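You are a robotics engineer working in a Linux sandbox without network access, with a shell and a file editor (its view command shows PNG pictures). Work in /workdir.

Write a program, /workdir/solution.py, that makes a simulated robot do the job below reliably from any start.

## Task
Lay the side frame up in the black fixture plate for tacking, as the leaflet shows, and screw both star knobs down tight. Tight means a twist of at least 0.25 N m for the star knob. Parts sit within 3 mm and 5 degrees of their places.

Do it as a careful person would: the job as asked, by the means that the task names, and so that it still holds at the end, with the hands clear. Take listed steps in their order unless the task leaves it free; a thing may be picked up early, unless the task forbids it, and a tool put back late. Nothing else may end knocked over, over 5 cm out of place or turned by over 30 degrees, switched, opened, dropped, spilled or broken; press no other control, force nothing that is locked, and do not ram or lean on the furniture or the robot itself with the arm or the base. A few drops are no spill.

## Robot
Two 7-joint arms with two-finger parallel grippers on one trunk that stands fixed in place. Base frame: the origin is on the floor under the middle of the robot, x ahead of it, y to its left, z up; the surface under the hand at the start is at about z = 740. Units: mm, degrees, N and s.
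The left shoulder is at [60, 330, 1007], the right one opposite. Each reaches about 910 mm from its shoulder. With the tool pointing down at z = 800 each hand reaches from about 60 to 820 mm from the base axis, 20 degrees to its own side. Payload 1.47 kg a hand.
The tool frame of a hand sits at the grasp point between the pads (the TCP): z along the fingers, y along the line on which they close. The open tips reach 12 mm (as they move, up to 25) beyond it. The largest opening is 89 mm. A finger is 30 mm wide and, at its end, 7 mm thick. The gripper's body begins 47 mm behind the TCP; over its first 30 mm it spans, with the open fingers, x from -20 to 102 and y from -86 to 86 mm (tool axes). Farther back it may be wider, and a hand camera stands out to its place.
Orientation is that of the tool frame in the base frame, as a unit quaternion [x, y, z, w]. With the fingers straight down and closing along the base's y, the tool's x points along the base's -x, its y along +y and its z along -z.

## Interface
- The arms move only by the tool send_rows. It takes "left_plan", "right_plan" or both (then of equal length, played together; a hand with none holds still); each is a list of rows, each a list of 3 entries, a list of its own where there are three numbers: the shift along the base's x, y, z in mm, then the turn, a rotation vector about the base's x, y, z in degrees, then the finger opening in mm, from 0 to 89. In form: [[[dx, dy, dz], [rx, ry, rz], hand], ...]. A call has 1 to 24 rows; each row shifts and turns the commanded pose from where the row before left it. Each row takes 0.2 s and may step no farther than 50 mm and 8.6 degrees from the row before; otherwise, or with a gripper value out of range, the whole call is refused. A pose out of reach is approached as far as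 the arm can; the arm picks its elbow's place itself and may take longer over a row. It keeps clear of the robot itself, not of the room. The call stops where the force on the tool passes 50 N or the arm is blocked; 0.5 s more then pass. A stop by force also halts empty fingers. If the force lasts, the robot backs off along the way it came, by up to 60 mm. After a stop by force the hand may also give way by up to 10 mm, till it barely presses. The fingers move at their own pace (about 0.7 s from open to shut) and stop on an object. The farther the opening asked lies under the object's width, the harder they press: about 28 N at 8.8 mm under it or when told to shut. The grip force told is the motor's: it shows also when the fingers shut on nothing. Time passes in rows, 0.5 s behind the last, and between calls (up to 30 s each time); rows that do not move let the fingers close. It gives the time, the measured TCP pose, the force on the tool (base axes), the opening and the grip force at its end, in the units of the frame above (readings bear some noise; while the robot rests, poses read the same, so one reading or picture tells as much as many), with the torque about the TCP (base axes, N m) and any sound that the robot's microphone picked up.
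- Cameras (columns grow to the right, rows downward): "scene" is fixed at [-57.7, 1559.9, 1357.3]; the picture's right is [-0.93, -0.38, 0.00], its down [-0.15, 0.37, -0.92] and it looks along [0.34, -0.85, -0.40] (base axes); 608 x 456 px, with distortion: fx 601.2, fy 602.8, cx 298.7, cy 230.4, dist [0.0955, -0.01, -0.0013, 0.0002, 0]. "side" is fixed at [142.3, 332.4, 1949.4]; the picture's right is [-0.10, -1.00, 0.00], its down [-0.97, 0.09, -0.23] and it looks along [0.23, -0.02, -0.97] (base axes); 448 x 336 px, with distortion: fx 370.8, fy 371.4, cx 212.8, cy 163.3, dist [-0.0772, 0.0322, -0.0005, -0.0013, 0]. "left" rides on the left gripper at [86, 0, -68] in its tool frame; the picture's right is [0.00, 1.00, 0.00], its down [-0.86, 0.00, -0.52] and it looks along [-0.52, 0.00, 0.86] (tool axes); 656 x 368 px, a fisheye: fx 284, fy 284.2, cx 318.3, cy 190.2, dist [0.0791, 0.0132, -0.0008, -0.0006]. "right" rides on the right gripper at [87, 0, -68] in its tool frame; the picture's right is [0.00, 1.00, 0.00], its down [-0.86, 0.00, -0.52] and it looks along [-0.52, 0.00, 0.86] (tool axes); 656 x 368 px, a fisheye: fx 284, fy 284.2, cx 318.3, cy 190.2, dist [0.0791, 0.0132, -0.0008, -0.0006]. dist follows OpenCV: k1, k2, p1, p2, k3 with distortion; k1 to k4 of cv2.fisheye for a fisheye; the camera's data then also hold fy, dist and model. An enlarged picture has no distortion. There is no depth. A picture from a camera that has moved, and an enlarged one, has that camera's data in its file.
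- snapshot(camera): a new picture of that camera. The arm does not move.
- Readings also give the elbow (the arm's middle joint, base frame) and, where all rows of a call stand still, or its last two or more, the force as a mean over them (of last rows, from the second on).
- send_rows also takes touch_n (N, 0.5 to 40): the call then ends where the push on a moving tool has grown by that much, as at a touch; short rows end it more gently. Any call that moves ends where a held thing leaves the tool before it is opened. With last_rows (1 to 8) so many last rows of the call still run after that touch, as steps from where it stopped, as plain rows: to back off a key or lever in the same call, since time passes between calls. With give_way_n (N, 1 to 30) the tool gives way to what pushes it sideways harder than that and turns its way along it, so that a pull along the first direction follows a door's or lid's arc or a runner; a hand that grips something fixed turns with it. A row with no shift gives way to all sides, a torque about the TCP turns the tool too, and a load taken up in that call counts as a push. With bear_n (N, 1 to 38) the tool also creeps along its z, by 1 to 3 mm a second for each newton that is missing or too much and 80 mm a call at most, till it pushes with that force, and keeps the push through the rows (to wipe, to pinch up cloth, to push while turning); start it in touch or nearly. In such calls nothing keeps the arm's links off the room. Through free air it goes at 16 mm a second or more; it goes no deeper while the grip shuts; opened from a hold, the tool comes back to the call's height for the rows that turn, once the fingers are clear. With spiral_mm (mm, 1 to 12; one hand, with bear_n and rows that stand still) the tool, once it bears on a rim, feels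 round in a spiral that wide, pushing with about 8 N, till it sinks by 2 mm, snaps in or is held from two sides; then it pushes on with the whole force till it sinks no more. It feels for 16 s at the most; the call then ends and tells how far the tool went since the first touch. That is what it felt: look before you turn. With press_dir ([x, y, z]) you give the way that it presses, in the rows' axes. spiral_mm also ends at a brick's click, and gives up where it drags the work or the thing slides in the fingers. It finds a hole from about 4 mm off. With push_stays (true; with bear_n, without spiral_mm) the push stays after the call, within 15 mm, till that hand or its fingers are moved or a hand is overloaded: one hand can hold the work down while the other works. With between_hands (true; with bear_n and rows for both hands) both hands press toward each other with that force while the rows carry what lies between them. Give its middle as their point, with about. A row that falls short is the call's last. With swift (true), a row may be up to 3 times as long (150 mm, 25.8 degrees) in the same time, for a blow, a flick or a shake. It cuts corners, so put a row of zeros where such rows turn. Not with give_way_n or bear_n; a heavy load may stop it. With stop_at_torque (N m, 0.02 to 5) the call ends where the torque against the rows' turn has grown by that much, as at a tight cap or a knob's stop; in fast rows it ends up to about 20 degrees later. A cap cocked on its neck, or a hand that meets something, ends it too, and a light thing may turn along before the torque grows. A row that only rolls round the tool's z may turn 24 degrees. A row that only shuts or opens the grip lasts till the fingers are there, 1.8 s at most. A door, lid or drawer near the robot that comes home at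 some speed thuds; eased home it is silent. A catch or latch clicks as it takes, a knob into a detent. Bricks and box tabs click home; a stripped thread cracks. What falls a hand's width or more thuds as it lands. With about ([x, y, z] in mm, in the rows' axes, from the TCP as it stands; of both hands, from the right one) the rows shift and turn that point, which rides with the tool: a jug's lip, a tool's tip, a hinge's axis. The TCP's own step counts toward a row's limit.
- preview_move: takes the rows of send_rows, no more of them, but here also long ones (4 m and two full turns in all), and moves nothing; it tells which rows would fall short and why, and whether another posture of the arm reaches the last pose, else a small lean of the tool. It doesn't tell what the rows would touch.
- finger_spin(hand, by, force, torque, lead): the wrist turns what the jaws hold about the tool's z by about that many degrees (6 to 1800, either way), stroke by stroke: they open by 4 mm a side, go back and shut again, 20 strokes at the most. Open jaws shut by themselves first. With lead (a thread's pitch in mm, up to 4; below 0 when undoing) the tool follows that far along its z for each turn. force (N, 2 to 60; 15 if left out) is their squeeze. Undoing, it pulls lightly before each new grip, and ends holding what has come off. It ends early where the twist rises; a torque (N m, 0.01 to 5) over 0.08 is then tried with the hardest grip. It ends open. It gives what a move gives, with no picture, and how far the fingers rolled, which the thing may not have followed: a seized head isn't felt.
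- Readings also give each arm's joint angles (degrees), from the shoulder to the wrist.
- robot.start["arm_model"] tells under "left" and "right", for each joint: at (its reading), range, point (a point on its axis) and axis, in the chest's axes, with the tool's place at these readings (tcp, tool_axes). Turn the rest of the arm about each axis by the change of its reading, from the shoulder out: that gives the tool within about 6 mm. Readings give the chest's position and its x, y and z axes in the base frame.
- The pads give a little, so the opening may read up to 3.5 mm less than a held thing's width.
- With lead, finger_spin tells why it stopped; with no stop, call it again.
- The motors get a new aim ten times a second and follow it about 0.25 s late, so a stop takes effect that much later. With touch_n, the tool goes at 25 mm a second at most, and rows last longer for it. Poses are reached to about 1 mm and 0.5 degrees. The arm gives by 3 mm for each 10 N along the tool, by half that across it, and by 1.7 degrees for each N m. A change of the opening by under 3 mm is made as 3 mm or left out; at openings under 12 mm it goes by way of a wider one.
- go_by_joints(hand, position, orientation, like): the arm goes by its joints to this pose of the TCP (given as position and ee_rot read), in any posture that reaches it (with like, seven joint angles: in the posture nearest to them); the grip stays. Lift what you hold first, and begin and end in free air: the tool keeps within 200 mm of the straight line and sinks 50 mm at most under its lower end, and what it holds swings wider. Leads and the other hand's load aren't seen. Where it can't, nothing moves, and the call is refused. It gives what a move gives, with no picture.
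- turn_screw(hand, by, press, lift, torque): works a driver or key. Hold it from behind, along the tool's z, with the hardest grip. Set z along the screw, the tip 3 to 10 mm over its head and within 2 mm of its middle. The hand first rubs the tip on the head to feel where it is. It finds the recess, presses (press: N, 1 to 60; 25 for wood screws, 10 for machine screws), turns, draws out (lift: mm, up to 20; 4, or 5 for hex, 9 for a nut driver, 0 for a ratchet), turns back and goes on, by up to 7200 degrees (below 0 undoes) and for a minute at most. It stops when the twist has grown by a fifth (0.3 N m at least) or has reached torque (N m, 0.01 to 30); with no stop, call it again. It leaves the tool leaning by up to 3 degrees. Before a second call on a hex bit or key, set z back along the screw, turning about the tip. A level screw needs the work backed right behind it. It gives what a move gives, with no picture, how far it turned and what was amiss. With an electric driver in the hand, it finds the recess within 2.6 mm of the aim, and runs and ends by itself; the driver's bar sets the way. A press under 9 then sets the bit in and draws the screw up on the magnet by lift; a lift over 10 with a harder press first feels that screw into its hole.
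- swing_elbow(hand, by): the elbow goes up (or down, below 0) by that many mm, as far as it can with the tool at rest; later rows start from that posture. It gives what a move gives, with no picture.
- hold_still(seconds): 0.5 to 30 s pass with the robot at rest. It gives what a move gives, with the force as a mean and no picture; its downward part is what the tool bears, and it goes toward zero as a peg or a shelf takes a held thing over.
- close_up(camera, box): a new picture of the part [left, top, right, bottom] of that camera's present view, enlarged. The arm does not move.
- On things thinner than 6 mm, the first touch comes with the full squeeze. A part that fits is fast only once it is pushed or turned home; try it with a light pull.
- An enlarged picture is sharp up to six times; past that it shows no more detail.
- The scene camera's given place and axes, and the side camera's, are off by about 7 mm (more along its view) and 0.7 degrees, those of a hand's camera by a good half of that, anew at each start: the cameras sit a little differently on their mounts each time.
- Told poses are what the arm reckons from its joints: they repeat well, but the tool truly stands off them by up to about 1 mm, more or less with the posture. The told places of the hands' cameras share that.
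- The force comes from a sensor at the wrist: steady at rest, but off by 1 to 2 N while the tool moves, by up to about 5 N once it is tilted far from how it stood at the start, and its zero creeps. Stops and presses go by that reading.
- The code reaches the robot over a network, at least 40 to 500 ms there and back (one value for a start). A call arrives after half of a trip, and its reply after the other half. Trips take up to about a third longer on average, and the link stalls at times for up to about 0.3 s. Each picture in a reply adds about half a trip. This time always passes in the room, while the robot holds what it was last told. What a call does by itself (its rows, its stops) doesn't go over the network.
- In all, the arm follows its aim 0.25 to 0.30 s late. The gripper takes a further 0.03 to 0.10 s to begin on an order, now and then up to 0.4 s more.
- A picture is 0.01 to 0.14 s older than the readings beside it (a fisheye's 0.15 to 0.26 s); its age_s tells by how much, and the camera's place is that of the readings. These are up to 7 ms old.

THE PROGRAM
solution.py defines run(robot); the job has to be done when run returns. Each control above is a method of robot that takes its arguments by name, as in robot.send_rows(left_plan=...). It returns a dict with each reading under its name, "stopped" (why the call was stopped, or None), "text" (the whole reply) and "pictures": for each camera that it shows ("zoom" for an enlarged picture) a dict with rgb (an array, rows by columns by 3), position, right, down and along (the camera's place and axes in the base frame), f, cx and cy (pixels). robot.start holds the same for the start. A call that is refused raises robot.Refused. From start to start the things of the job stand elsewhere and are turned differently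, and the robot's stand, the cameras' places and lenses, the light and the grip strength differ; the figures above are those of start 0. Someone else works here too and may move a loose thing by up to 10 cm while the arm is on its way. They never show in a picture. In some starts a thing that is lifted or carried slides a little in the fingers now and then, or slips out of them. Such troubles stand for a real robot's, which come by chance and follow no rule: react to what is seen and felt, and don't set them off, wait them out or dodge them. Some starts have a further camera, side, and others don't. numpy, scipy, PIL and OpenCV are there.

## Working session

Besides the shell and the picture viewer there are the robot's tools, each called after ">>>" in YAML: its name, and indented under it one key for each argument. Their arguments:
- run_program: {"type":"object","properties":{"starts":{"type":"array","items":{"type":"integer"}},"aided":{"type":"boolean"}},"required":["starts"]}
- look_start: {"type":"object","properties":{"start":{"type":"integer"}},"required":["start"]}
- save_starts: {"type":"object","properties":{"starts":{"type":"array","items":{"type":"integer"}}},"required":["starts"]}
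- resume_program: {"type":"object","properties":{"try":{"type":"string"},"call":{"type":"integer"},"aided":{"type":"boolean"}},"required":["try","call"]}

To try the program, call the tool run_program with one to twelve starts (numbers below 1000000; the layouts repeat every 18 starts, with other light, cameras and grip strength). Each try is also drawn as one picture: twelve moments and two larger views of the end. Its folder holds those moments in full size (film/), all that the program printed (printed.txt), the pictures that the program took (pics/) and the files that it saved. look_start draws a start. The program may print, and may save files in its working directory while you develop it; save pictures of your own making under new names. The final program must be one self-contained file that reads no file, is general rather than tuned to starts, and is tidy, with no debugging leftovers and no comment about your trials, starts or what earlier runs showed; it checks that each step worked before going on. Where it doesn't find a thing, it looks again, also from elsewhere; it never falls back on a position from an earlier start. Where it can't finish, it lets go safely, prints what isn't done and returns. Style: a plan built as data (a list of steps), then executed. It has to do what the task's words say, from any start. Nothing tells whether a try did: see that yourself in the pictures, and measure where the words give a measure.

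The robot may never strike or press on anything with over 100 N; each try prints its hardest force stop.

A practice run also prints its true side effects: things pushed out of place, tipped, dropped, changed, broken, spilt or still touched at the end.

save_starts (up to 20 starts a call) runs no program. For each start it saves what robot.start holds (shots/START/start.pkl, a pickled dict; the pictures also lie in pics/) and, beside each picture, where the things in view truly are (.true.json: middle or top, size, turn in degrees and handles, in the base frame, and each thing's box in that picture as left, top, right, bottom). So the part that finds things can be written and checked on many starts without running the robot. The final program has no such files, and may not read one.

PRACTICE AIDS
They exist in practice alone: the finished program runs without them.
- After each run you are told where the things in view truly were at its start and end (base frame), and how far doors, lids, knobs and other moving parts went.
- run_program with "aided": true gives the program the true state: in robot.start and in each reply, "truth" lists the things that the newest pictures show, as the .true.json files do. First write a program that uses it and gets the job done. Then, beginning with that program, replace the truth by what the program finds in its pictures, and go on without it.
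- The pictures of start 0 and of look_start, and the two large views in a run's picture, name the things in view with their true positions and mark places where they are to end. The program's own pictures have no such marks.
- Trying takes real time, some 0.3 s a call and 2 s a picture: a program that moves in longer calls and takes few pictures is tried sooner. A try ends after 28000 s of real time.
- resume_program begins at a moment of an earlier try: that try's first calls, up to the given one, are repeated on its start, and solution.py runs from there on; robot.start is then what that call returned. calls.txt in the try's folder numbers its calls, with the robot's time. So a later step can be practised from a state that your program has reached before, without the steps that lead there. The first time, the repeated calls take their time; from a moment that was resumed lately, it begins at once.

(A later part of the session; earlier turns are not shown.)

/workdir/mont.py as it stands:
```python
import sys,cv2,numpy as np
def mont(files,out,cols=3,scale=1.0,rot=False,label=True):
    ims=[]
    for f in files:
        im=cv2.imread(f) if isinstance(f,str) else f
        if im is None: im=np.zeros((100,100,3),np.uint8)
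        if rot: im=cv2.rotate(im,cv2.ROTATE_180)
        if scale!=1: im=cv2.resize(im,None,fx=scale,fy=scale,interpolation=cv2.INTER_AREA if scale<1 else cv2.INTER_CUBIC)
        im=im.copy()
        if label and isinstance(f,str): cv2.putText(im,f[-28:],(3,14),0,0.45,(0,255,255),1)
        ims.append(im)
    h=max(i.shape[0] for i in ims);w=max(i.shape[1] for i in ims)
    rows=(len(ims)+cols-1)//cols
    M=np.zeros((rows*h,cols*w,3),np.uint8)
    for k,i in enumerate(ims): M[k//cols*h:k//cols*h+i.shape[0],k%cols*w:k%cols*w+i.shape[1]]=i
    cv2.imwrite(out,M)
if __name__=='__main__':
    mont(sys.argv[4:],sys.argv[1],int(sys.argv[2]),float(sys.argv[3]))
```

```bash
cd /workdir; ls runs/004_start0 runs/004_start0/pics | head -20; head -c 5000 runs/004_start0/printed.txt; python3 -c "
from mont import mont
import pickle,cv2
L=pickle.load(open('runs/004_start0/log.pkl','rb'))
print([(i,l['tag']) for i,l in enumerate(L)])
im=[l['pic']['rgb'][:,:,::-1] for l in L]
mont(im[:12],'tmp/a.png',4,0.6); mont(im[12:18],'tmp/b.png',3,.9); mont(im[18:],'tmp/c.png',4,.75)"
```

```text
runs/004_start0:
calls.txt
film
film.png
log.pkl
pics
printed.txt
solution.py

runs/004_start0/pics:
000_left.json
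000_left.png
000_right.json
000_right.png
000_scene.json
000_scene.png
000_side.json
000_side.png
003_zoom.json
003_zoom.png
right go [ 350 -300 1100] 0 0 err [-0.7 -0.7 -0.3] [ 0.   -0.11  0.  ] [34.2, -38.8, -18.5, 126.7, -11.5, 90.5, -160.6] [-0.2, 0.2, 0.3] 88.7
t: 2.1
left_position: [410.9, 356.5, 1078.8]
left_ee_rot: [-0.001, 1.0, 0.0, 0.0]
left_wrist_force: [-0.1, -0.2, 0.2]
left_moment: [0.04, -0.02, 0.0]
left_opening: 88.7
left_grasp_force: 0.0
left_joint angles: [59.4, -39.7, -44.4, 120.7, -26.5, 90.0, -157.4]
left_elbow: [11.2, 484.9, 1255.9]
right_position: [349.3, -300.7, 1099.7]
right_ee_rot: [0.0, 1.0, 0.0, 0.001]
right_wrist_force: [-0.2, 0.2, 0.3]
right_moment: [-0.04, -0.03, 0.0]
right_opening: 88.7
right_grasp_force: 0.0
right_joint angles: [34.2, -38.8, -18.5, 126.7, -11.5, 90.5, -160.6]
right_elbow: [-49.9, -425.0, 1267.0]
right joints allow a turn about the tool's z of: [360.0, -90.0]
chest position: [0.0, -0.1, 1007.0]
chest axes: [[1.0, -0.0001, 0.0], [0.0001, 1.0, 0.0], [0.0, 0.0, 1.0]]
left go [405.2 250.6 976.5] 40 0 err [ 0.3  0.6 -0.7] [-0.15  0.07  0.24] [54.4, -28.7, -36.3, 137.1, -17.7, 67.7, -111.3] [0.0, 0.3, 0.2] 88.7
left go [470.  220.4 976.5] 90 0 err [-0.6 -0.6  0.2] [ 0.08  0.24 -0.4 ] [49.7, -10.5, -32.7, 124.7, -6.3, 64.5, -70.1] [-0.3, 0.2, 0.0] 88.7
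left go [518.9 256.1 950.8] 135 0 err [0.2 0.7 0.5] [ 0.11 -0.04  0.08] [43.4, 0.1, -34.3, 119.5, 0.0, 60.5, -35.8] [0.0, 0.1, 0.3] 88.7
left go [554.6 305.  976.5] 180 0 err [-0.7  0.  -0.2] [0.   0.   0.11] [38.8, 5.5, -37.3, 110.2, 3.7, 65.5, 0.2] [0.0, -0.1, -0.1] 88.7
left go [518.9 353.9 950.8] 225 0 err [ 0.4 -0.5  0.5] [-0.17 -0.19  0.03] [36.5, -1.3, -39.2, 120.8, -0.8, 60.0, 42.7] [-0.1, 0.0, 0.1] 88.7
left go [470.  389.6 976.5] 270 0 err [ 0.2 -0.9  0. ] [ 0.    0.32 -0.16] [35.7, -14.1, -40.7, 126.4, -10.1, 65.0, 90.1] [0.2, 0.0, 0.1] 88.7
left go [470.  311.2 992.5] 270 20 err [-0.2  0.2 -0.5] [ 0.03 -0.17  0.05] [38.7, -10.5, -24.1, 123.7, -24.7, 72.8, 114.1] [-0.1, 0.1, -0.2] 88.7
left go [476.2 305.  992.5] 180 20 err [-0.2  0.6 -0.5] [ 0.41 -0.04  0.31] [51.4, -34.2, -42.3, 141.8, -35.5, 49.2, 30.7] [-0.2, 0.4, -0.4] 88.7
left go [470.  298.8 992.5] 90 20 err [-0.2 -0.3 -0.9] [ 0.05  0.2  -0.28] [84.4, -55.2, -69.0, 124.8, -33.1, 74.7, -59.3] [0.0, 0.1, 0.3] 88.7
left go [470.  152.1 934.6] 90 -20 err [ 0.  -0.2  1. ] [ 0.03 -0.2   0.21] [140.8, -21.1, -101.3, 114.1, -36.3, 79.3, -36.0] [0.0, 0.0, -0.3] 88.7
(656, 656, 3) {'position': array([470. ,  48.5, 968.7]), 'right': array([-1.    , -0.0032, -0.0022]), 'down': array([-0.0037,  0.6275,  0.7785]), 'along': array([-0.0011,  0.7785, -0.6275]), 'f': 152.9, 'cx': 327.8, 'cy': 327.8, 'age_s': 0.227}
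(656, 656, 3) {'position': array([470.1,  48.5, 968.7]), 'right': array([-1.    , -0.0033, -0.0021]), 'down': array([-0.0037,  0.6276,  0.7784]), 'along': array([-0.0012,  0.7785, -0.6276]), 'f': 532.4, 'cx': 495.3, 'cy': 419.3, 'age_s': 0.206}
left go [470.  183.4 881. ] 90 -20 err [-0.2  0.9 -1.1] [ 0.03  0.36 -0.18] [138.1, -23.9, -104.2, 121.4, -41.6, 71.9, -34.8] [0.2, -0.3, -0.2] 88.7
left go [421.5 217.3 881. ] 20 -20 err [-0.5 -0.3  0.4] [-0.15 -0.02  0.08] [90.9, -44.4, -64.9, 151.0, -69.2, 59.9, -87.7] [-0.3, 0.5, -0.3] 88.7
STOP stopped in row 4 (left hand): the force on the tool passed its limit at 50 N (the readings are from after the stop); the commanded pose is now the measured one
left go [468.2 304.4 847.5] 20 0 err [-2.  -3.8  1.1] [ 0.33 -0.52  0.28] [96.1, -51.3, -85.1, 135.4, -58.6, 66.4, -113.0] [-0.6, -2.0, 0.8] 88.7
left go [400 400 950] 90 0 err [-0.5 -0.4  1. ] [-0.16 -0.32 -0.16] [59.1, -49.8, -57.8, 139.3, -41.6, 76.7, -65.5] [-0.1, 0.0, -0.1] 88.7
left go [406.  536.1 827.5] 90 0 err [-0.4  0.7 -1. ] [ 0.32 -0.   -0.08] [62.3, -50.1, -89.0, 136.8, -60.0, 62.8, -78.0] [-0.2, -0.3, 0.0] 88.7
left go [407.9 538.  827.5] 180 0 err [ 0.5 -0.1  0.8] [-0.23 -0.23  0.23] [62.3, -30.7, -92.7, 138.3, -42.4, 48.6, 0.5] [0.0, -0.1, 0.1] 88.7
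left go [406.  539.9 827.5] 270 0 err [-0.2  0.  -0.9] [-0.   -0.16  0.  ] [66.6, -10.0, -98.5, 141.0, -15.9, 38.6, 70.6] [0.1, 0.3, 0.0] 88.7
left go [457.  651.9 827.5] 270 0 err [ 0.5 -0.2 -0.3] [ 0.08  0.24 -0.16] [90.0, -30.9, -124.5, 116.0, -33.7, 50.5, 74.2] [0.1, -0.1, -0.3] 88.7
left go [413.  812.6 994.5] 270 0 err [-0.2 -0.1  0.7] [0.   0.16 0.32] [88.6, -35.3, -125.3, 78.0, -28.6, 81.0, 52.9] [-0.3, 0.2, -0.1] 88.7
left go [575.3 728.  856. ] 180 -10 err [-0.2 -0.2  0.3] [-0.25  0.1  -0.21] [119.3, -63.7, -123.1, 54.6, -52.1, 91.5, -17.2] [-0.1, -0.2, 0.0] 88.7
left go [400 400 950] 90 0 err [-0.6  0.5 -0.3] [0.24 0.08 0.  ] [62.8, -53.7, -59.5, 138.6, -44.9, 80.2, -62.5] [-0.1, -0.1, -0.1] 88.7
left go [290.  398.1 834.4] 90 -15 err [ 0.7 -0.4  0.1] [-0.46 -0.27  0.21] [45.7, -58.6, -55.7, 169.0, -63.4, 73.9, -49.7] [0.0, -0.4, -0.2] 88.7
left go [ 400  400 1000] 90 0 err [0.3 0.3 0.1] [ 0.24  0.08 -0.4 ] [62.9, -52.7, -54.0, 132.3, -40.3, 86.6, -64.3] [0.2, -0.2, -0.1] 88.7
right go [ 637.9 -108.5  854.2] -60 -20 err [0.3 1.  0.4] [-0.06 -0.04  0.05] [36.3, 35.2, -11.5, 89.7, -16.3, 55.7, -83.9] [-0.3, 0.1, 0.3][(0, 'plate'), (1, 'plate'), (2, 'plate'), (3, 'plate'), (4, 'plate'), (5, 'plate'), (6, 'plate'), (7, 'plate'), (8, 'plate'), (9, 'plate'), (10, 'full'), (11, 'full'), (12, 'stud'), (13, 'stud'), (14, 'seat'), (15, 'gusset'), (16, 'gusset'), (17, 'gusset'), (18, 'collar'), (19, 'rail'), (20, 'railend'), (21, 'knob'), (22, 'pin'), (23, 'bar'), (24, 'tube')]
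```

View /workdir/tmp/a.png

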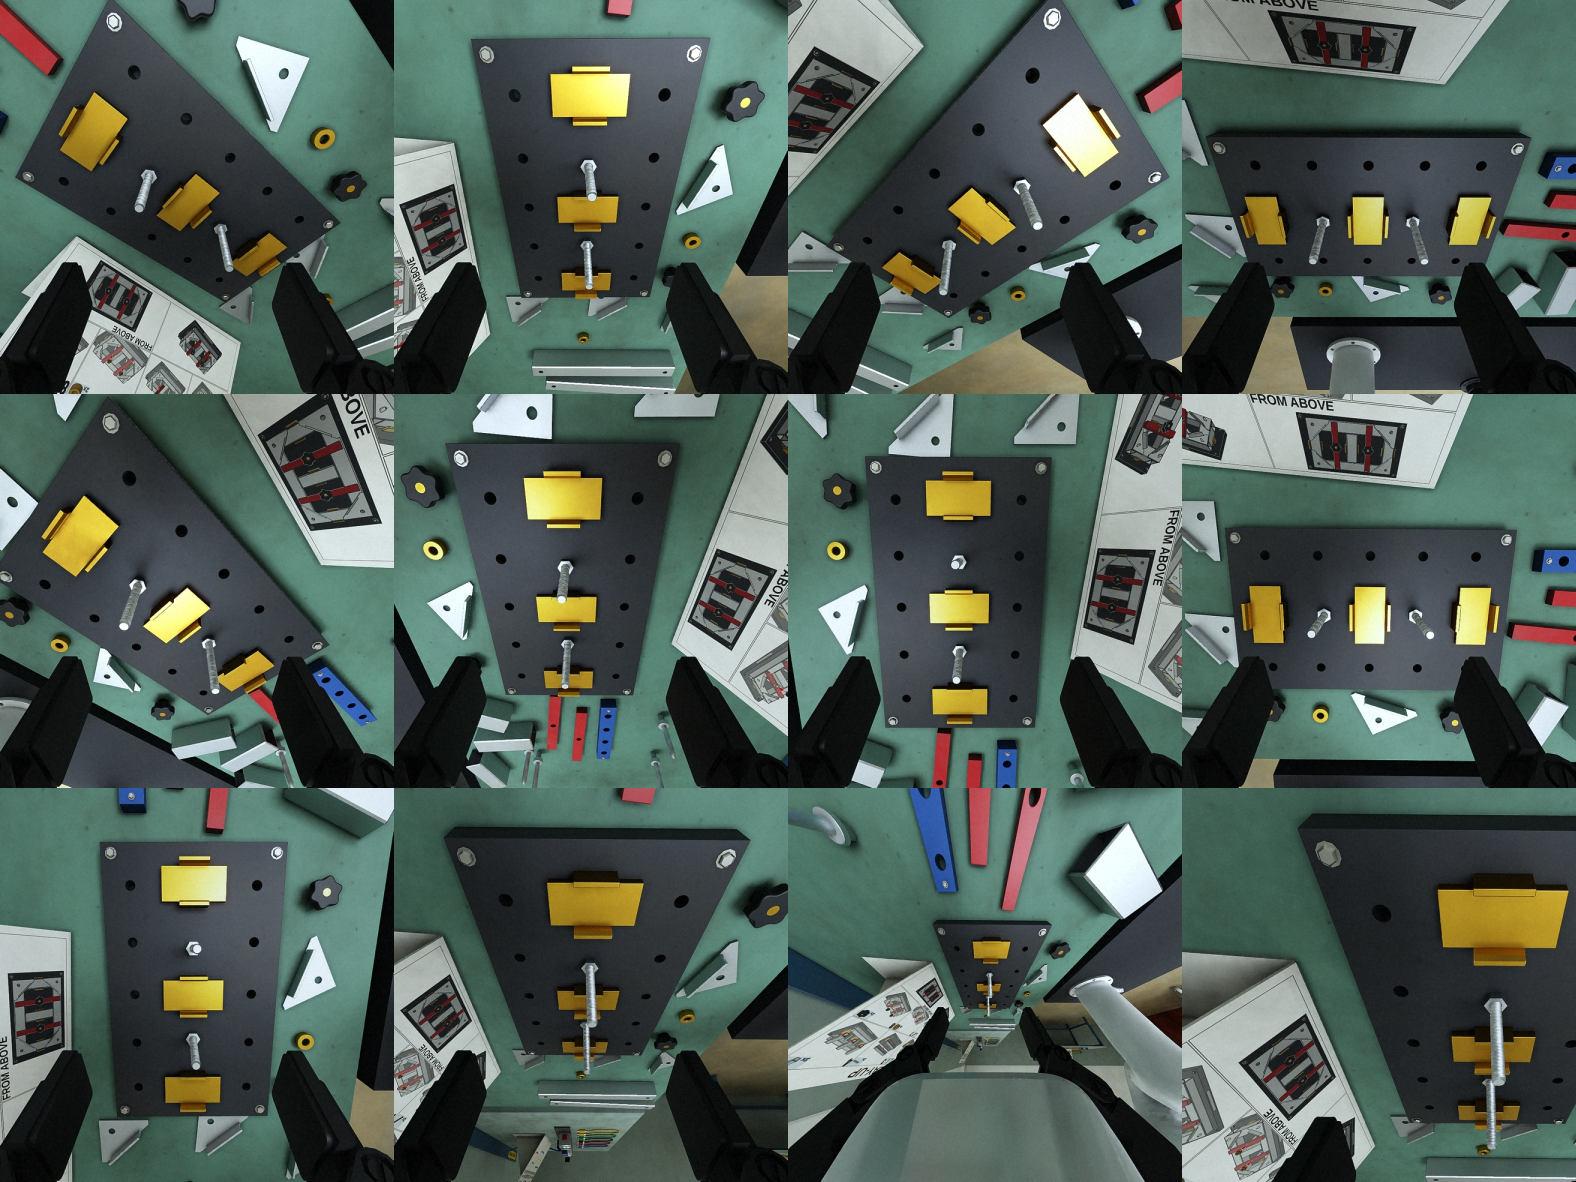

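View /workdir/tmp/b.png

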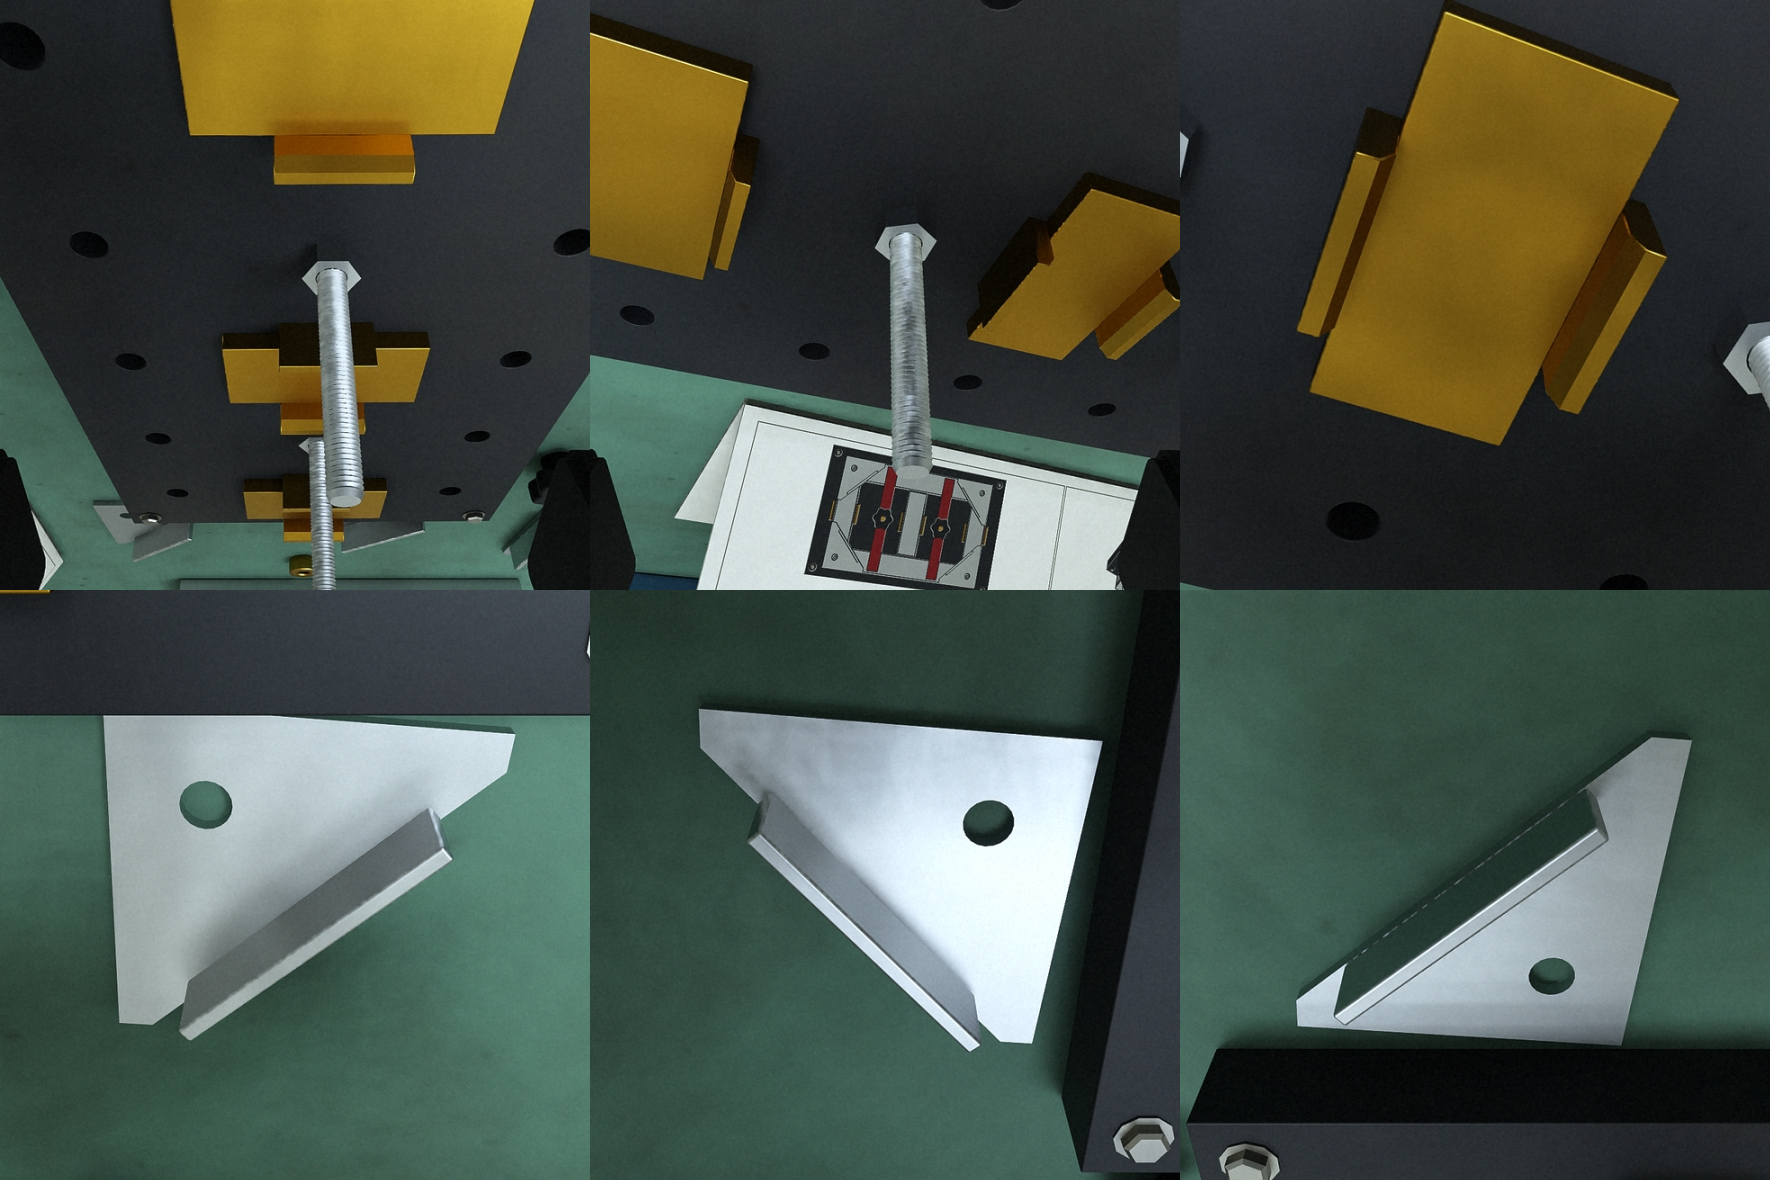

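View /workdir/tmp/c.png

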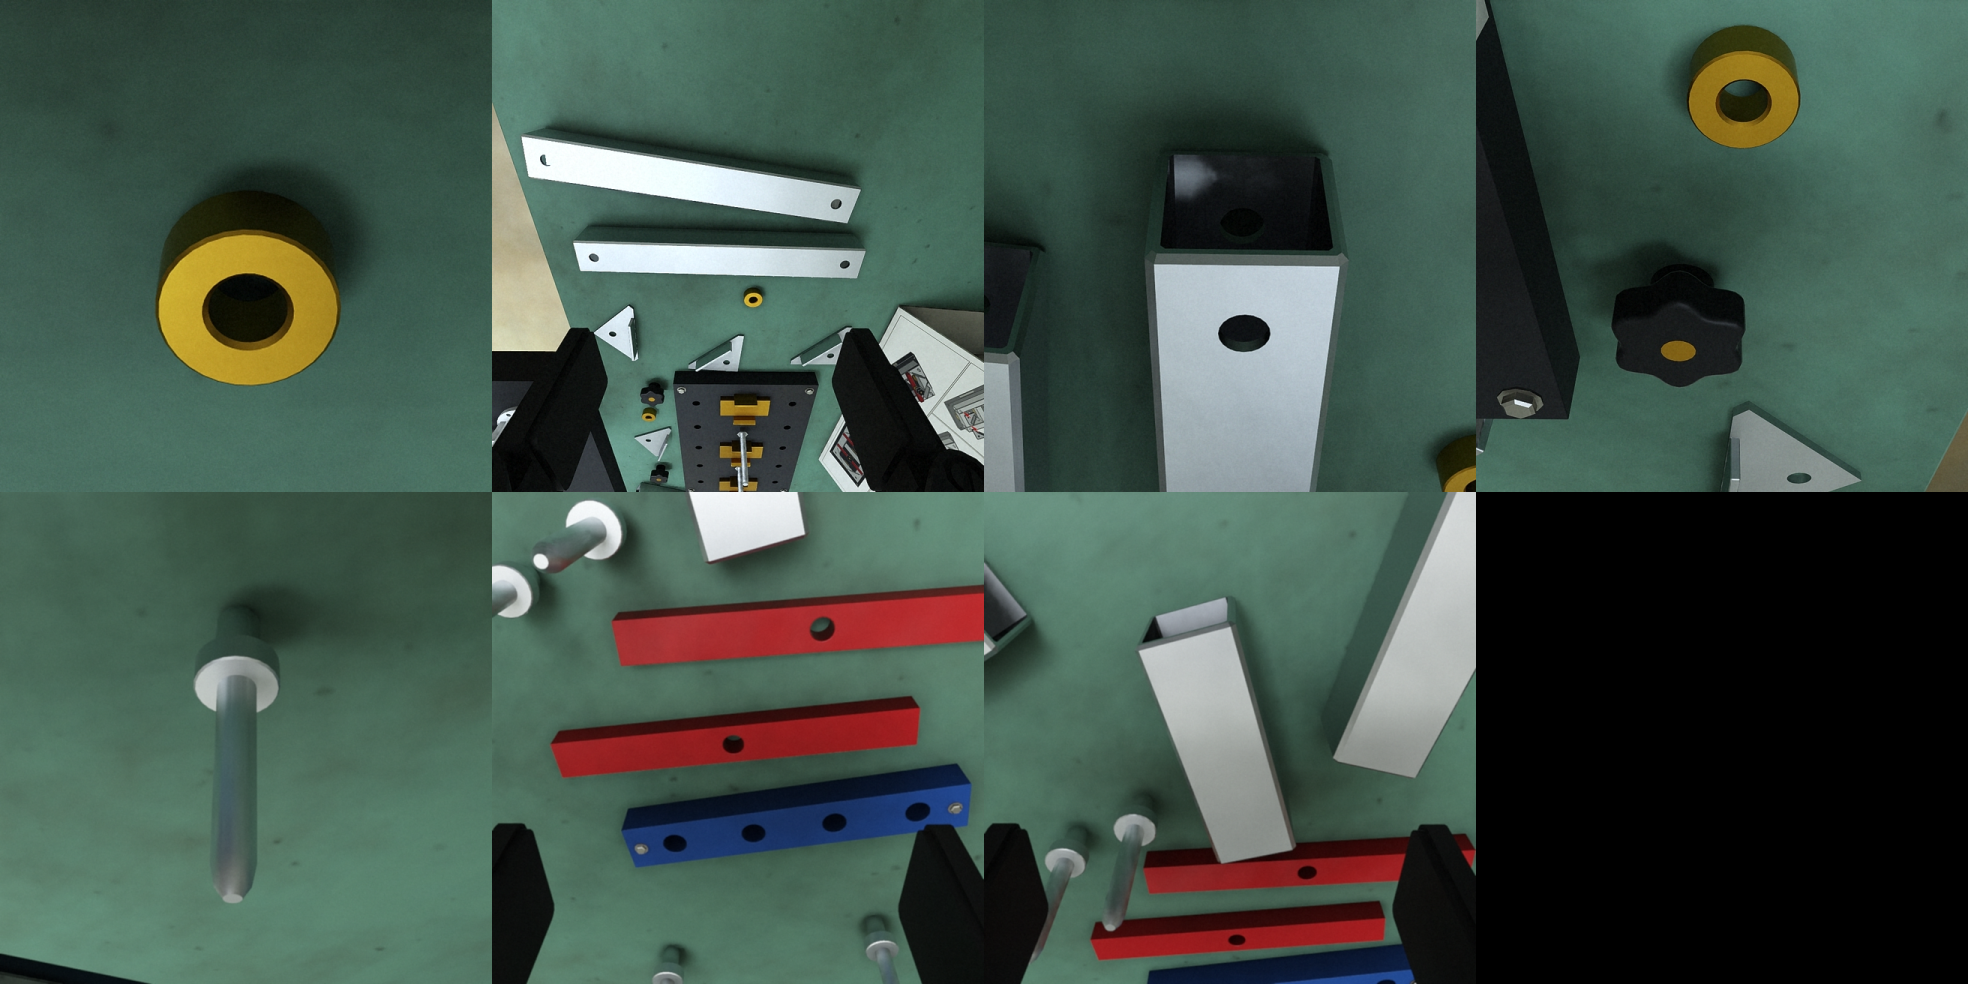

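```bash
cd /workdir; cat > m0.py <<'E'
import pickle,numpy as np,cv2
from scipy.spatial.transform import Rotation as Rot
from scipy.optimize import least_squares
from scipy import ndimage as ndi
class Pic:
    def __init__(s,p,corr=np.zeros(6)):
        s.rgb=p['rgb']; s.img=cv2.GaussianBlur(np.sqrt(p['rgb'].astype(np.float32)+4)*16,(0,0),0.8)
        s.R0=Rot.from_matrix(np.array([p['right'],p['down'],p['along']]).T).as_matrix(); s.p0=np.array(p['position'],float)
        s.f=p['f']; s.c=np.array([p['cx'],p['cy']]); s.set(corr)
    def set(s,c):
        s.R=s.R0@Rot.from_rotvec(c[3:],degrees=True).as_matrix(); s.p=s.p0+s.R0@c[:3]; return s
    def proj(s,P):
        q=(np.asarray(P,float)-s.p)@s.R
        return q[...,:2]/q[...,2:]*s.f+s.c
    def ray(s,uv):
        uv=np.asarray(uv,float); d=np.concatenate([(uv-s.c)/s.f,np.ones(uv.shape[:-1]+(1,))],-1)@s.R.T
        return d
    def on(s,uv,z):
        d=s.ray(uv); return s.p+d*((z-s.p[2])/d[...,2:])
    def ortho(s,x0,x1,y0,y1,z,res=1):
        X,Y=np.meshgrid(np.arange(x0,x1,res),np.arange(y0,y1,res),indexing='ij')
        uv=s.proj(np.stack([X,Y,X*0+z],-1)).astype(np.float32)
        return cv2.remap(s.rgb,uv[...,0],uv[...,1],cv2.INTER_LINEAR)
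def rz(a): return Rot.from_euler('z',a,degrees=True).as_matrix()
def seg(a,b,n):
    a=np.array(a,float);b=np.array(b,float); t=(np.arange(n)+.5)/n
    return np.c_[a+t[:,None]*(b-a),np.tile((b-a)/np.linalg.norm(b-a),(n,1))]
def circ(c,r,n=24):
    a=np.arange(n)*2*np.pi/n
    return np.c_[c[0]+r*np.cos(a),c[1]+r*np.sin(a),a*0+c[2],-np.sin(a),np.cos(a),a*0]
def poly(pts,z,n=12):
    return np.vstack([seg([*pts[i],z],[*pts[(i+1)%len(pts)],z],n) for i in range(len(pts))])
def rect(cx,cy,a,b,z,n=12): return poly([(cx-a,cy-b),(cx+a,cy-b),(cx+a,cy+b),(cx-a,cy+b)],z,n)
def place(E,x,y,z,yaw):
    R=rz(yaw); return np.c_[E[:,:3]@R.T+[x,y,z],E[:,3:]@R.T]
def search(pic,E,reach):
    uv=pic.proj(E[:,:3]); t=pic.proj(E[:,:3]+.1*E[:,3:])-uv; t/=np.linalg.norm(t,axis=1)[:,None]; n=np.c_[t[:,1],-t[:,0]]
    s=np.arange(-reach-1,reach+1.01,.5)
    prof=0
    for k in(-1.5,0,1.5):
        q=(uv[:,None]+s[None,:,None]*n[:,None]+k*t[:,None]).astype(np.float32)
        prof=prof+cv2.remap(pic.img,q[...,0],q[...,1],cv2.INTER_LINEAR,borderMode=cv2.BORDER_REPLICATE)/3
    g=np.linalg.norm(prof[:,2:]-prof[:,:-2],axis=2); s=s[1:-1]
    i=np.argmax((g*np.exp(-.5*(s/reach)**2))[:,1:-1],1)+1; r=np.arange(len(i))
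    a,b,c=g[r,i-1],g[r,i],g[r,i+1]
    ok=(b>=a)&(b>=c)&(b>4)&(uv>2).all(1)&(uv<653).all(1)
    off=s[i]+.25*(a-c)/np.minimum(a-2*b+c,-1e-6)*ok
    return uv+off[:,None]*n,n,ok
def fit(pics,fn,x0,reaches=(12,6,3,2),fs=.5,prior=None):
    x=np.array(x0,float)
    for reach in reaches:
        M=[search(p,fn(x,i),reach) for i,p in enumerate(pics)]
        def res(x,split=False):
            o=[]
            for i,(p,(q,n,ok)) in enumerate(zip(pics,M)):
                E=fn(x,i); o.append(((p.proj(E[:,:3])-q)*n).sum(1)[ok])
            if split: return o
            if prior: o.append(prior(x))
            return np.concatenate(o)
        x=least_squares(res,x,loss='cauchy',f_scale=max(fs,reach/4),max_nfev=20).x
    return x,[round(float(np.median(abs(r))),2) for r in res(x,True)]
def draw(pic,E,scale=1):
    im=cv2.resize(pic.rgb[:,:,::-1],None,fx=scale,fy=scale,interpolation=cv2.INTER_CUBIC)
    for u in pic.proj(E[:,:3]):
        if abs(u).max()<5000: cv2.circle(im,tuple(int(round(v)) for v in ((u+.5)*scale-.5)*8),8,(255,0,255),-1,cv2.LINE_AA,3)
    return im
E
cat > m1.py <<'E'
from m0 import *
from mont import mont
L=pickle.load(open('runs/004_start0/log.pkl','rb'))
pics=[Pic(l['pic']) for l in L[:10]]
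print(pics[0].f,pics[0].c)
ims=[cv2.resize(pics[i].ortho(330,610,80,520,764,.5)[:,:,::-1],None,fx=1,fy=1) for i in (1,3,5,6)]
for im in ims:
    for x in range(350,610,50): cv2.line(im,(0,(x-330)*2),(10,(x-330)*2),(0,255,255)); cv2.putText(im,str(x),(10,(x-330)*2),0,.4,(0,255,255))
    for y in range(100,520,50): cv2.line(im,((y-80)*2,0),((y-80)*2,10),(0,255,255)); cv2.putText(im,str(y),((y-80)*2,20),0,.4,(0,255,255))
mont(ims,'tmp/a.png',2,.8)
E
python3 m1.py
```

```text
393.7 [306.  341.9]
```

View /workdir/tmp/a.png

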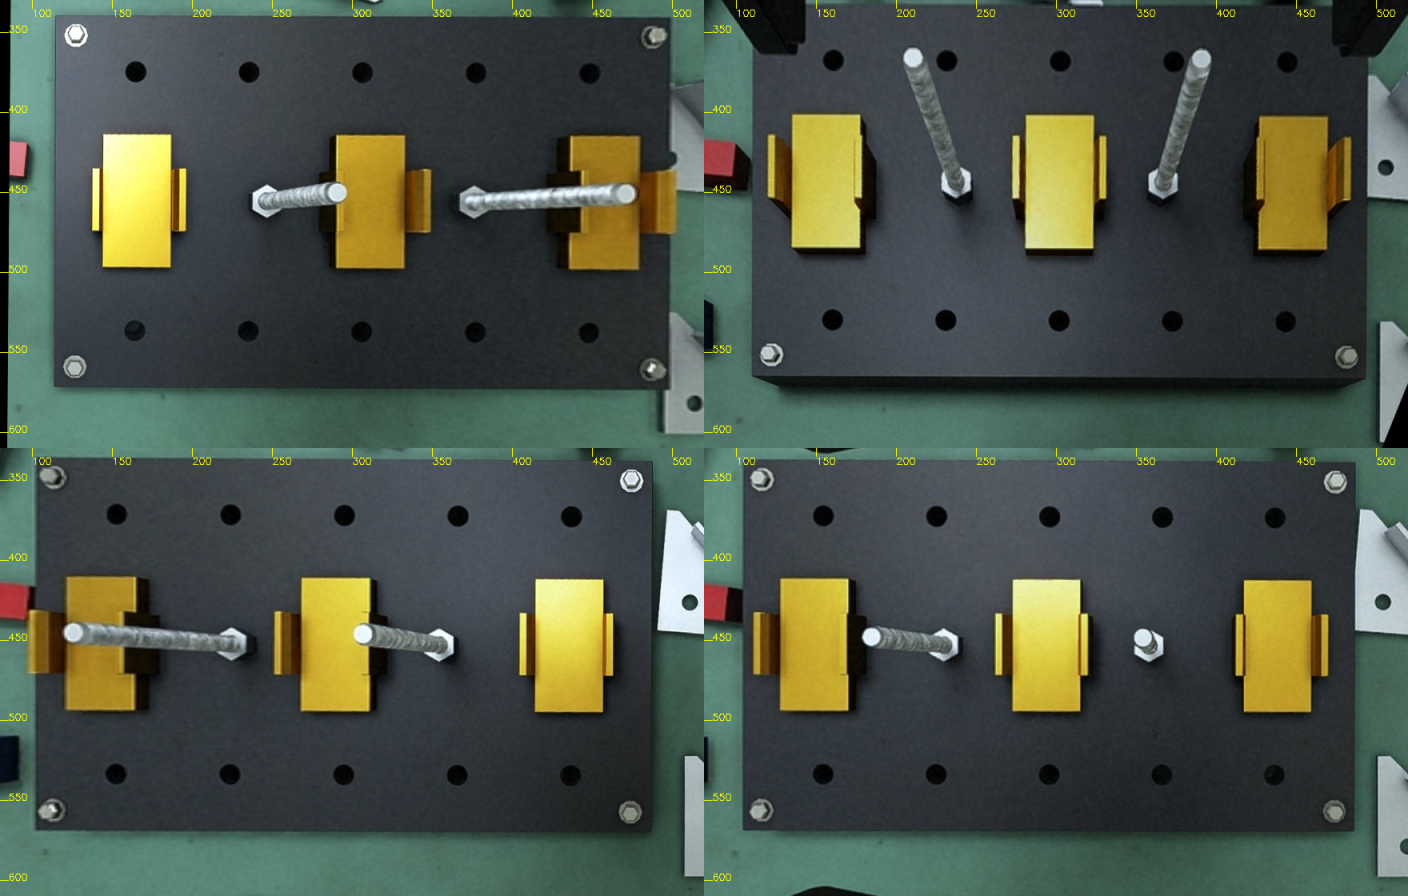

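```bash
cd /workdir; cat > m2.py <<'E'
from m0 import *
from mont import mont
np.set_printoptions(precision=2,suppress=True,linewidth=150)
L=pickle.load(open('runs/004_start0/log.pkl','rb'))
pics=[Pic(l['pic']) for l in L[:10]]
def plate(a=115,b=190,r=6.5,px=80,py=70):
    return np.vstack([rect(0,0,a,b,0,30)]+[circ([sx*px,k*py,0],r,16) for sx in(-1,1) for k in range(-2,3)])
def fn(x,i):
    pics[i].set(x[4:10])
    return place(plate(*x[10:]),*x[:4])
O=rect(0,0,115,190,0,30)
def fn0(x,i):
    pics[i].set(x[4:10]); return place(O,*x[:4])
x,r=fit(pics,fn0,[453,300,766,0.2,0,0,0,0,0,0],(20,12,6),prior=lambda x:x[4:10]*.1); print(x,r)
x,r=fit(pics,fn,x,(5,3,2)); print(x,r)
x2,r=fit(pics,fn,np.r_[x,115,190,6.5,80,70],(3,2)); print(x2,r)
corr=x[4:10]; pose=x[:4]
for p in pics: p.set(corr)
for i,p in enumerate(pics):
    y,r=fit([p],lambda y,i:place(plate(*x2[10:]),*y),pose,(3,2)); print(i,y-pose,r)
pickle.dump((corr,pose),open('tmp/cal0.pkl','wb'))
# seats, studs
def seat(y,i): return place(np.vstack([rect(0,k*140,y[0],y[1],y[2],10) for k in(-1,0,1)]),*pose)
y,r=fit(pics,seat,[40,20.5,8],(4,2,2)); print('seat',y,r)
def wall(y,i): return place(np.vstack([rect(0,k*140+s*(y[1]+y[3])/2,y[0],(y[3]-y[1])/2,y[2],5) for k in(-1,0,1) for s in(-1,1)]),*pose)
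y2,r=fit(pics,wall,[18,24,22,27.5],(4,2,2)); print('wall',y2,r)
def stud(y,i): return place(np.vstack([circ([0,s*y[0],y[1]],y[2]) for s in(-1,1)]),*pose)
for h in (85,90,95):
    y3,r=fit(pics,stud,[62,h,5],(8,4,2,2)); print('stud',y3,r)
mont([draw(pics[i],np.vstack([place(plate(),*pose),seat(y,0),wall(y2,0),stud(y3,0)]),1.3) for i in(2,6)],'tmp/a.png',2)
E
python3 m2.py
```

```text
[454.9  300.51 764.82  -0.13   0.49  -4.19   0.4    0.06   0.15  -0.03] [0.29, 0.15, 0.27, 0.21, 0.38, 0.24, 0.21, 0.44, 0.24, 0.32]
[454.87 300.51 764.21  -0.04   0.44  -4.21   0.94   0.09   0.17  -0.12] [0.36, 0.35, 0.29, 0.18, 0.34, 0.25, 0.27, 0.3, 0.32, 0.35]
[454.89 300.52 764.21  -0.01   0.41  -4.24   1.42   0.08   0.17  -0.15 114.86 189.72   6.21  79.9   69.91] [0.13, 0.13, 0.14, 0.16, 0.12, 0.14, 0.12, 0.23, 0.13, 0.21]
0 [-0.15 -0.07  0.2  -0.01] [0.1]
1 [ 0.06 -0.41  0.46 -0.01] [0.09]
2 [ 0.17 -0.2   0.41 -0.03] [0.13]
3 [ 0.31  0.09  0.14 -0.05] [0.12]
4 [ 0.21  0.23  0.4  -0.02] [0.11]
5 [-0.12  0.01  0.29 -0.02] [0.17]
6 [0.18 0.07 0.63 0.02] [0.09]
7 [-0.19  0.14  0.54  0.02] [0.09]
8 [-0.04 -0.14  0.66  0.02] [0.11]
9 [ 0.21  0.26 -0.02  0.01] [0.09]
seat [39.93 20.45  7.87] [0.13, 0.12, 0.11, 0.12, 0.16, 0.15, 0.2, 0.28, 0.18, 0.37]
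wall [17.95 22.99 19.91 26.93] [0.12, 0.18, 0.18, 0.15, 0.33, 0.24, 0.3, 0.24, 0.23, 0.37]
stud [62.09 83.62  3.94] [0.11, 0.06, 0.1, 0.34, 0.08, 0.13, 0.21, 0.34, 0.14, 0.22]
stud [62.09 83.62  3.94] [0.1, 0.06, 0.09, 0.36, 0.1, 0.13, 0.22, 0.33, 0.14, 0.22]
stud [62.27 92.89  3.68] [1.0, 0.58, 0.37, nan, 1.05, 0.49, 0.74, 1.4, 0.57, 1.43]
numpy/_core/fromnumeric.py:3860: RuntimeWarning: Mean of empty slice.
  return _methods._mean(a, axis=axis, dtype=dtype,
numpy/_core/_methods.py:144: RuntimeWarning: invalid value encountered in scalar divide
  ret = ret.dtype.type(ret / rcount)
```

View /workdir/tmp/a.png

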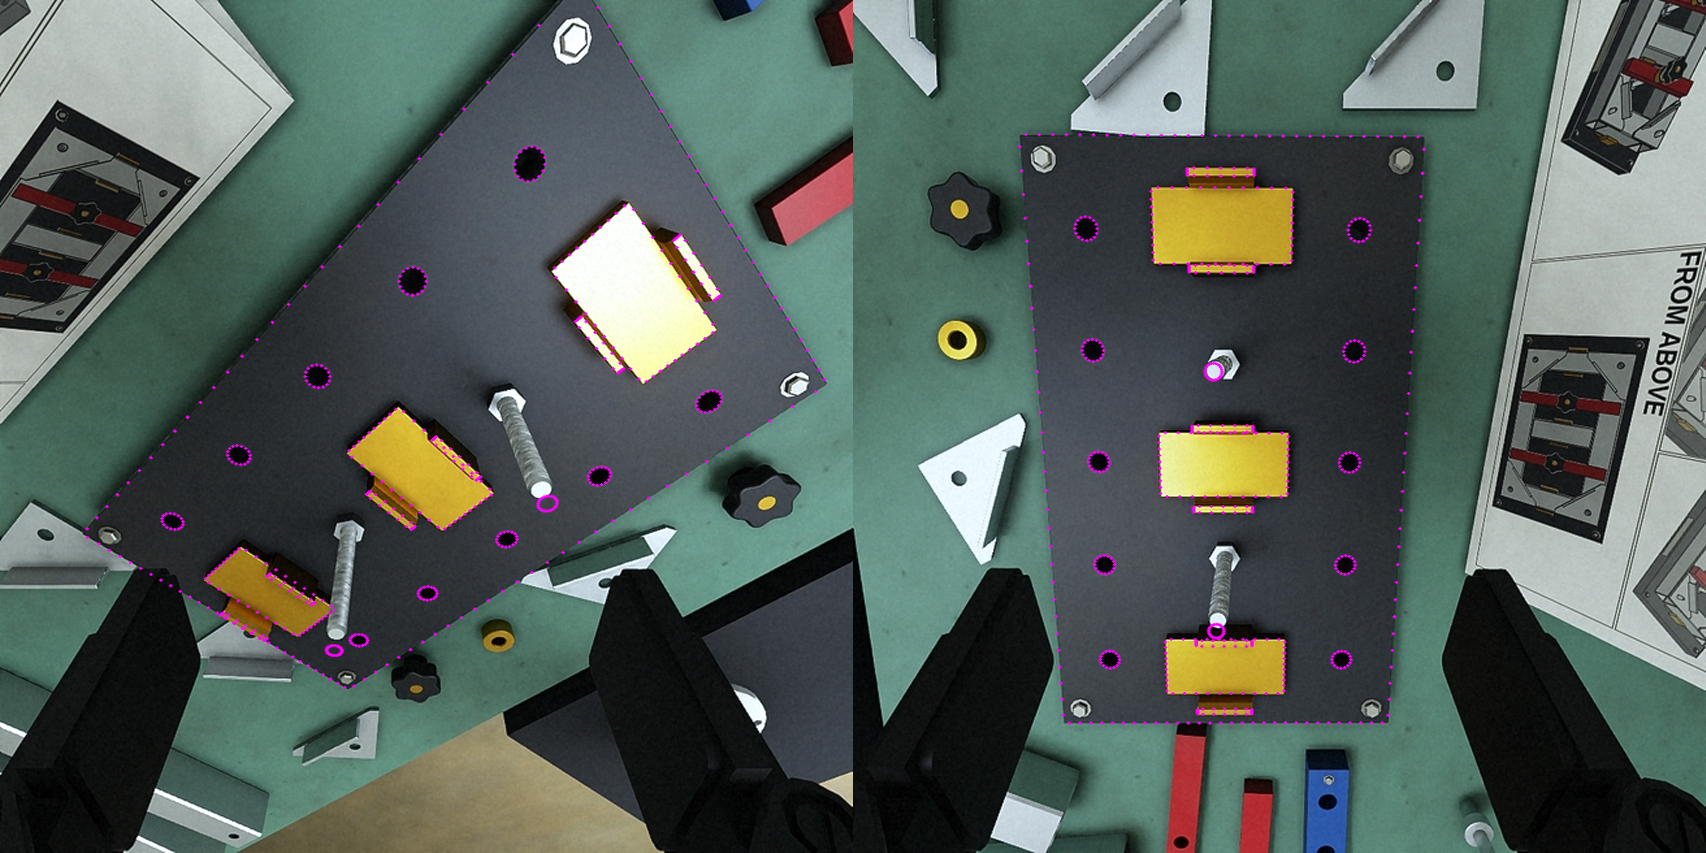

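```bash
cd /workdir; cat > m3.py <<'E'
from m0 import *
from mont import mont
np.set_printoptions(precision=2,suppress=True,linewidth=150)
L=pickle.load(open('runs/004_start0/log.pkl','rb'))
corr,pose=pickle.load(open('tmp/cal0.pkl','rb'))
P=[Pic(l['pic'],corr) for l in L]
# gusset: corner at origin, legs along +x,+y
def gus(d):
    a,c,t,hx,hr,l,u0,u1,h=d
    E=[poly([(0,0),(a,0),(a,c),(c,a),(0,a)],t,12),circ([hx,hx,t],hr)]
    R=place(rect((u0+u1)/2,0,(u1-u0)/2,l,h,10),0,0,0,45)
    return np.vstack(E+[R])
s=1/.9
c=P[16].on([(1102-590)*s,(741-590)*s],743); a=P[16].on([(700-590)*s,(709-590)*s],743); print(c,a)
yaw=np.degrees(np.arctan2(*(a-c)[1::-1]))
pics=[P[15],P[16],P[17]]
def tri(obs):
    A=np.zeros((3,3));b=np.zeros(3)
    for p,uv in obs:
        d=p.ray(uv);d/=np.linalg.norm(d);M=np.eye(3)-np.outer(d,d);A+=M;b+=M@p.p
    return np.linalg.solve(A,b)
r1=tri([(P[15],[190*s,(1040-590)*s]),(P[16],[(748-590)*s,(842-590)*s]),(P[17],[(1607-1180)*s,(838-590)*s])])
print(yaw,r1, rz(-yaw-45)@(r1-c))
x,r=fit(pics,lambda x,i:place(gus(x[3:]),x[0],x[1],740,x[2]),[c[0],c[1],yaw,80,8,3,20,5.5,33,58,62,22],(10,6,3,2)); print(x,r)
ims=[draw(p,place(gus(x[3:]),x[0],x[1],740,x[2])) for p in pics[1:]]
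# collar
def col(x,i): return np.vstack([circ([x[0],x[1],752],x[2]),circ([x[0],x[1],752],x[3])])
x,r=fit([P[18]],col,[457,650,12,6],(12,6,3)); print('collar',x,r); ims.append(draw(P[18],col(x,0)))
print([np.round(P[18].on([u*4/3,312*4/3],752)-[x[0],x[1],752],2) for u in (156,159,203,208,288,294,337,340)])
# rail
def rail(x,i): return place(np.vstack([rect(0,0,x[3],x[4],0,20),circ([x[5],0,0],x[6]),circ([-x[5],0,0],x[6])]),x[0],x[1],780,x[2])
x,r=fit([P[19],P[20]],rail,[413,728,-1,159,18.5,140,5.5],(8,4,2)); print('rail',x,r); ims.append(draw(P[20],rail(x,0)))
# knob
print(tri([(P[21],[(1678-1476)*4/3,351*4/3]),(P[6],[(959-853)/1.3,209/1.3])]))
k=tri([(P[21],[(1678-1476)*4/3,351*4/3]),(P[6],[(959-853)/1.3,209/1.3])])
x,r=fit([P[21],P[6],P[5],P[3]],lambda x,i:circ(x[:3],x[3]),[*k,5],(5,3,2)); print('knob',x,r)
ims.append(cv2.resize(P[6].ortho(x[0]-32,x[0]+32,x[1]-32,x[1]+32,x[2],.1)[:,:,::-1],(656,656)))
ims.append(draw(P[21],np.vstack([circ([x[0],x[1],740],10),circ([x[0],x[1],x[2]],20),circ([x[0],x[1],x[2]-14],20)])))
mont(ims,'tmp/a.png',3,.8)
# pin (right cam, uncalibrated)
p=Pic(L[22]['pic']); s=4/3
def ax(v):  # height on axis from row v
    C=p.on([237*s,(685-492)*s],766)
    zs=np.arange(730,840,.1); uv=p.proj(np.c_[zs*0+C[0],zs*0+C[1],zs]); return zs[np.argmin(abs(uv[:,1]-v))]
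print([ax((v-492)*s) for v in (620,660,685,870,899)])
cv2.imwrite('tmp/b.png',cv2.resize(L[22]['pic']['rgb'][120:570,200:440,::-1],None,fx=1.6,fy=1.6,interpolation=cv2.INTER_CUBIC))
E
python3 m3.py
```

```text
[442.36 494.63 743.  ] [448.66 574.32 743.  ]
85.47940518836727 [429.59 563.56 762.63] [ 60.72 -35.04  19.63]
[442.68 495.08  85.52  80.24   8.08   3.4   20.07   5.41  34.74  58.43  61.96  21.23] [0.09, 0.25, 0.18]
collar [457.54 651.05  11.92   6.12] [0.11]
[array([-12.24,   0.03,   0.  ]), array([-11.84,   0.03,   0.  ]), array([-5.96,  0.04,  0.  ]), array([-5.29,  0.04,  0.  ]), array([5.4 , 0.07, 0.  ]), array([6.2 , 0.07, 0.  ]), array([11.94,  0.08,  0.  ]), array([12.34,  0.08,  0.  ])]
rail [413.04 728.67  -1.34 158.68  17.97 140.17   5.36] [0.16, 0.08]
[302.16 450.78 764.36]
knob [302.03 451.04 764.29   4.99] [0.13, 0.32, 0.13, 0.16]
[np.float64(742.7000000000029), np.float64(757.5000000000063), np.float64(766.0000000000082), np.float64(816.5000000000197), np.float64(822.8000000000211)]
```

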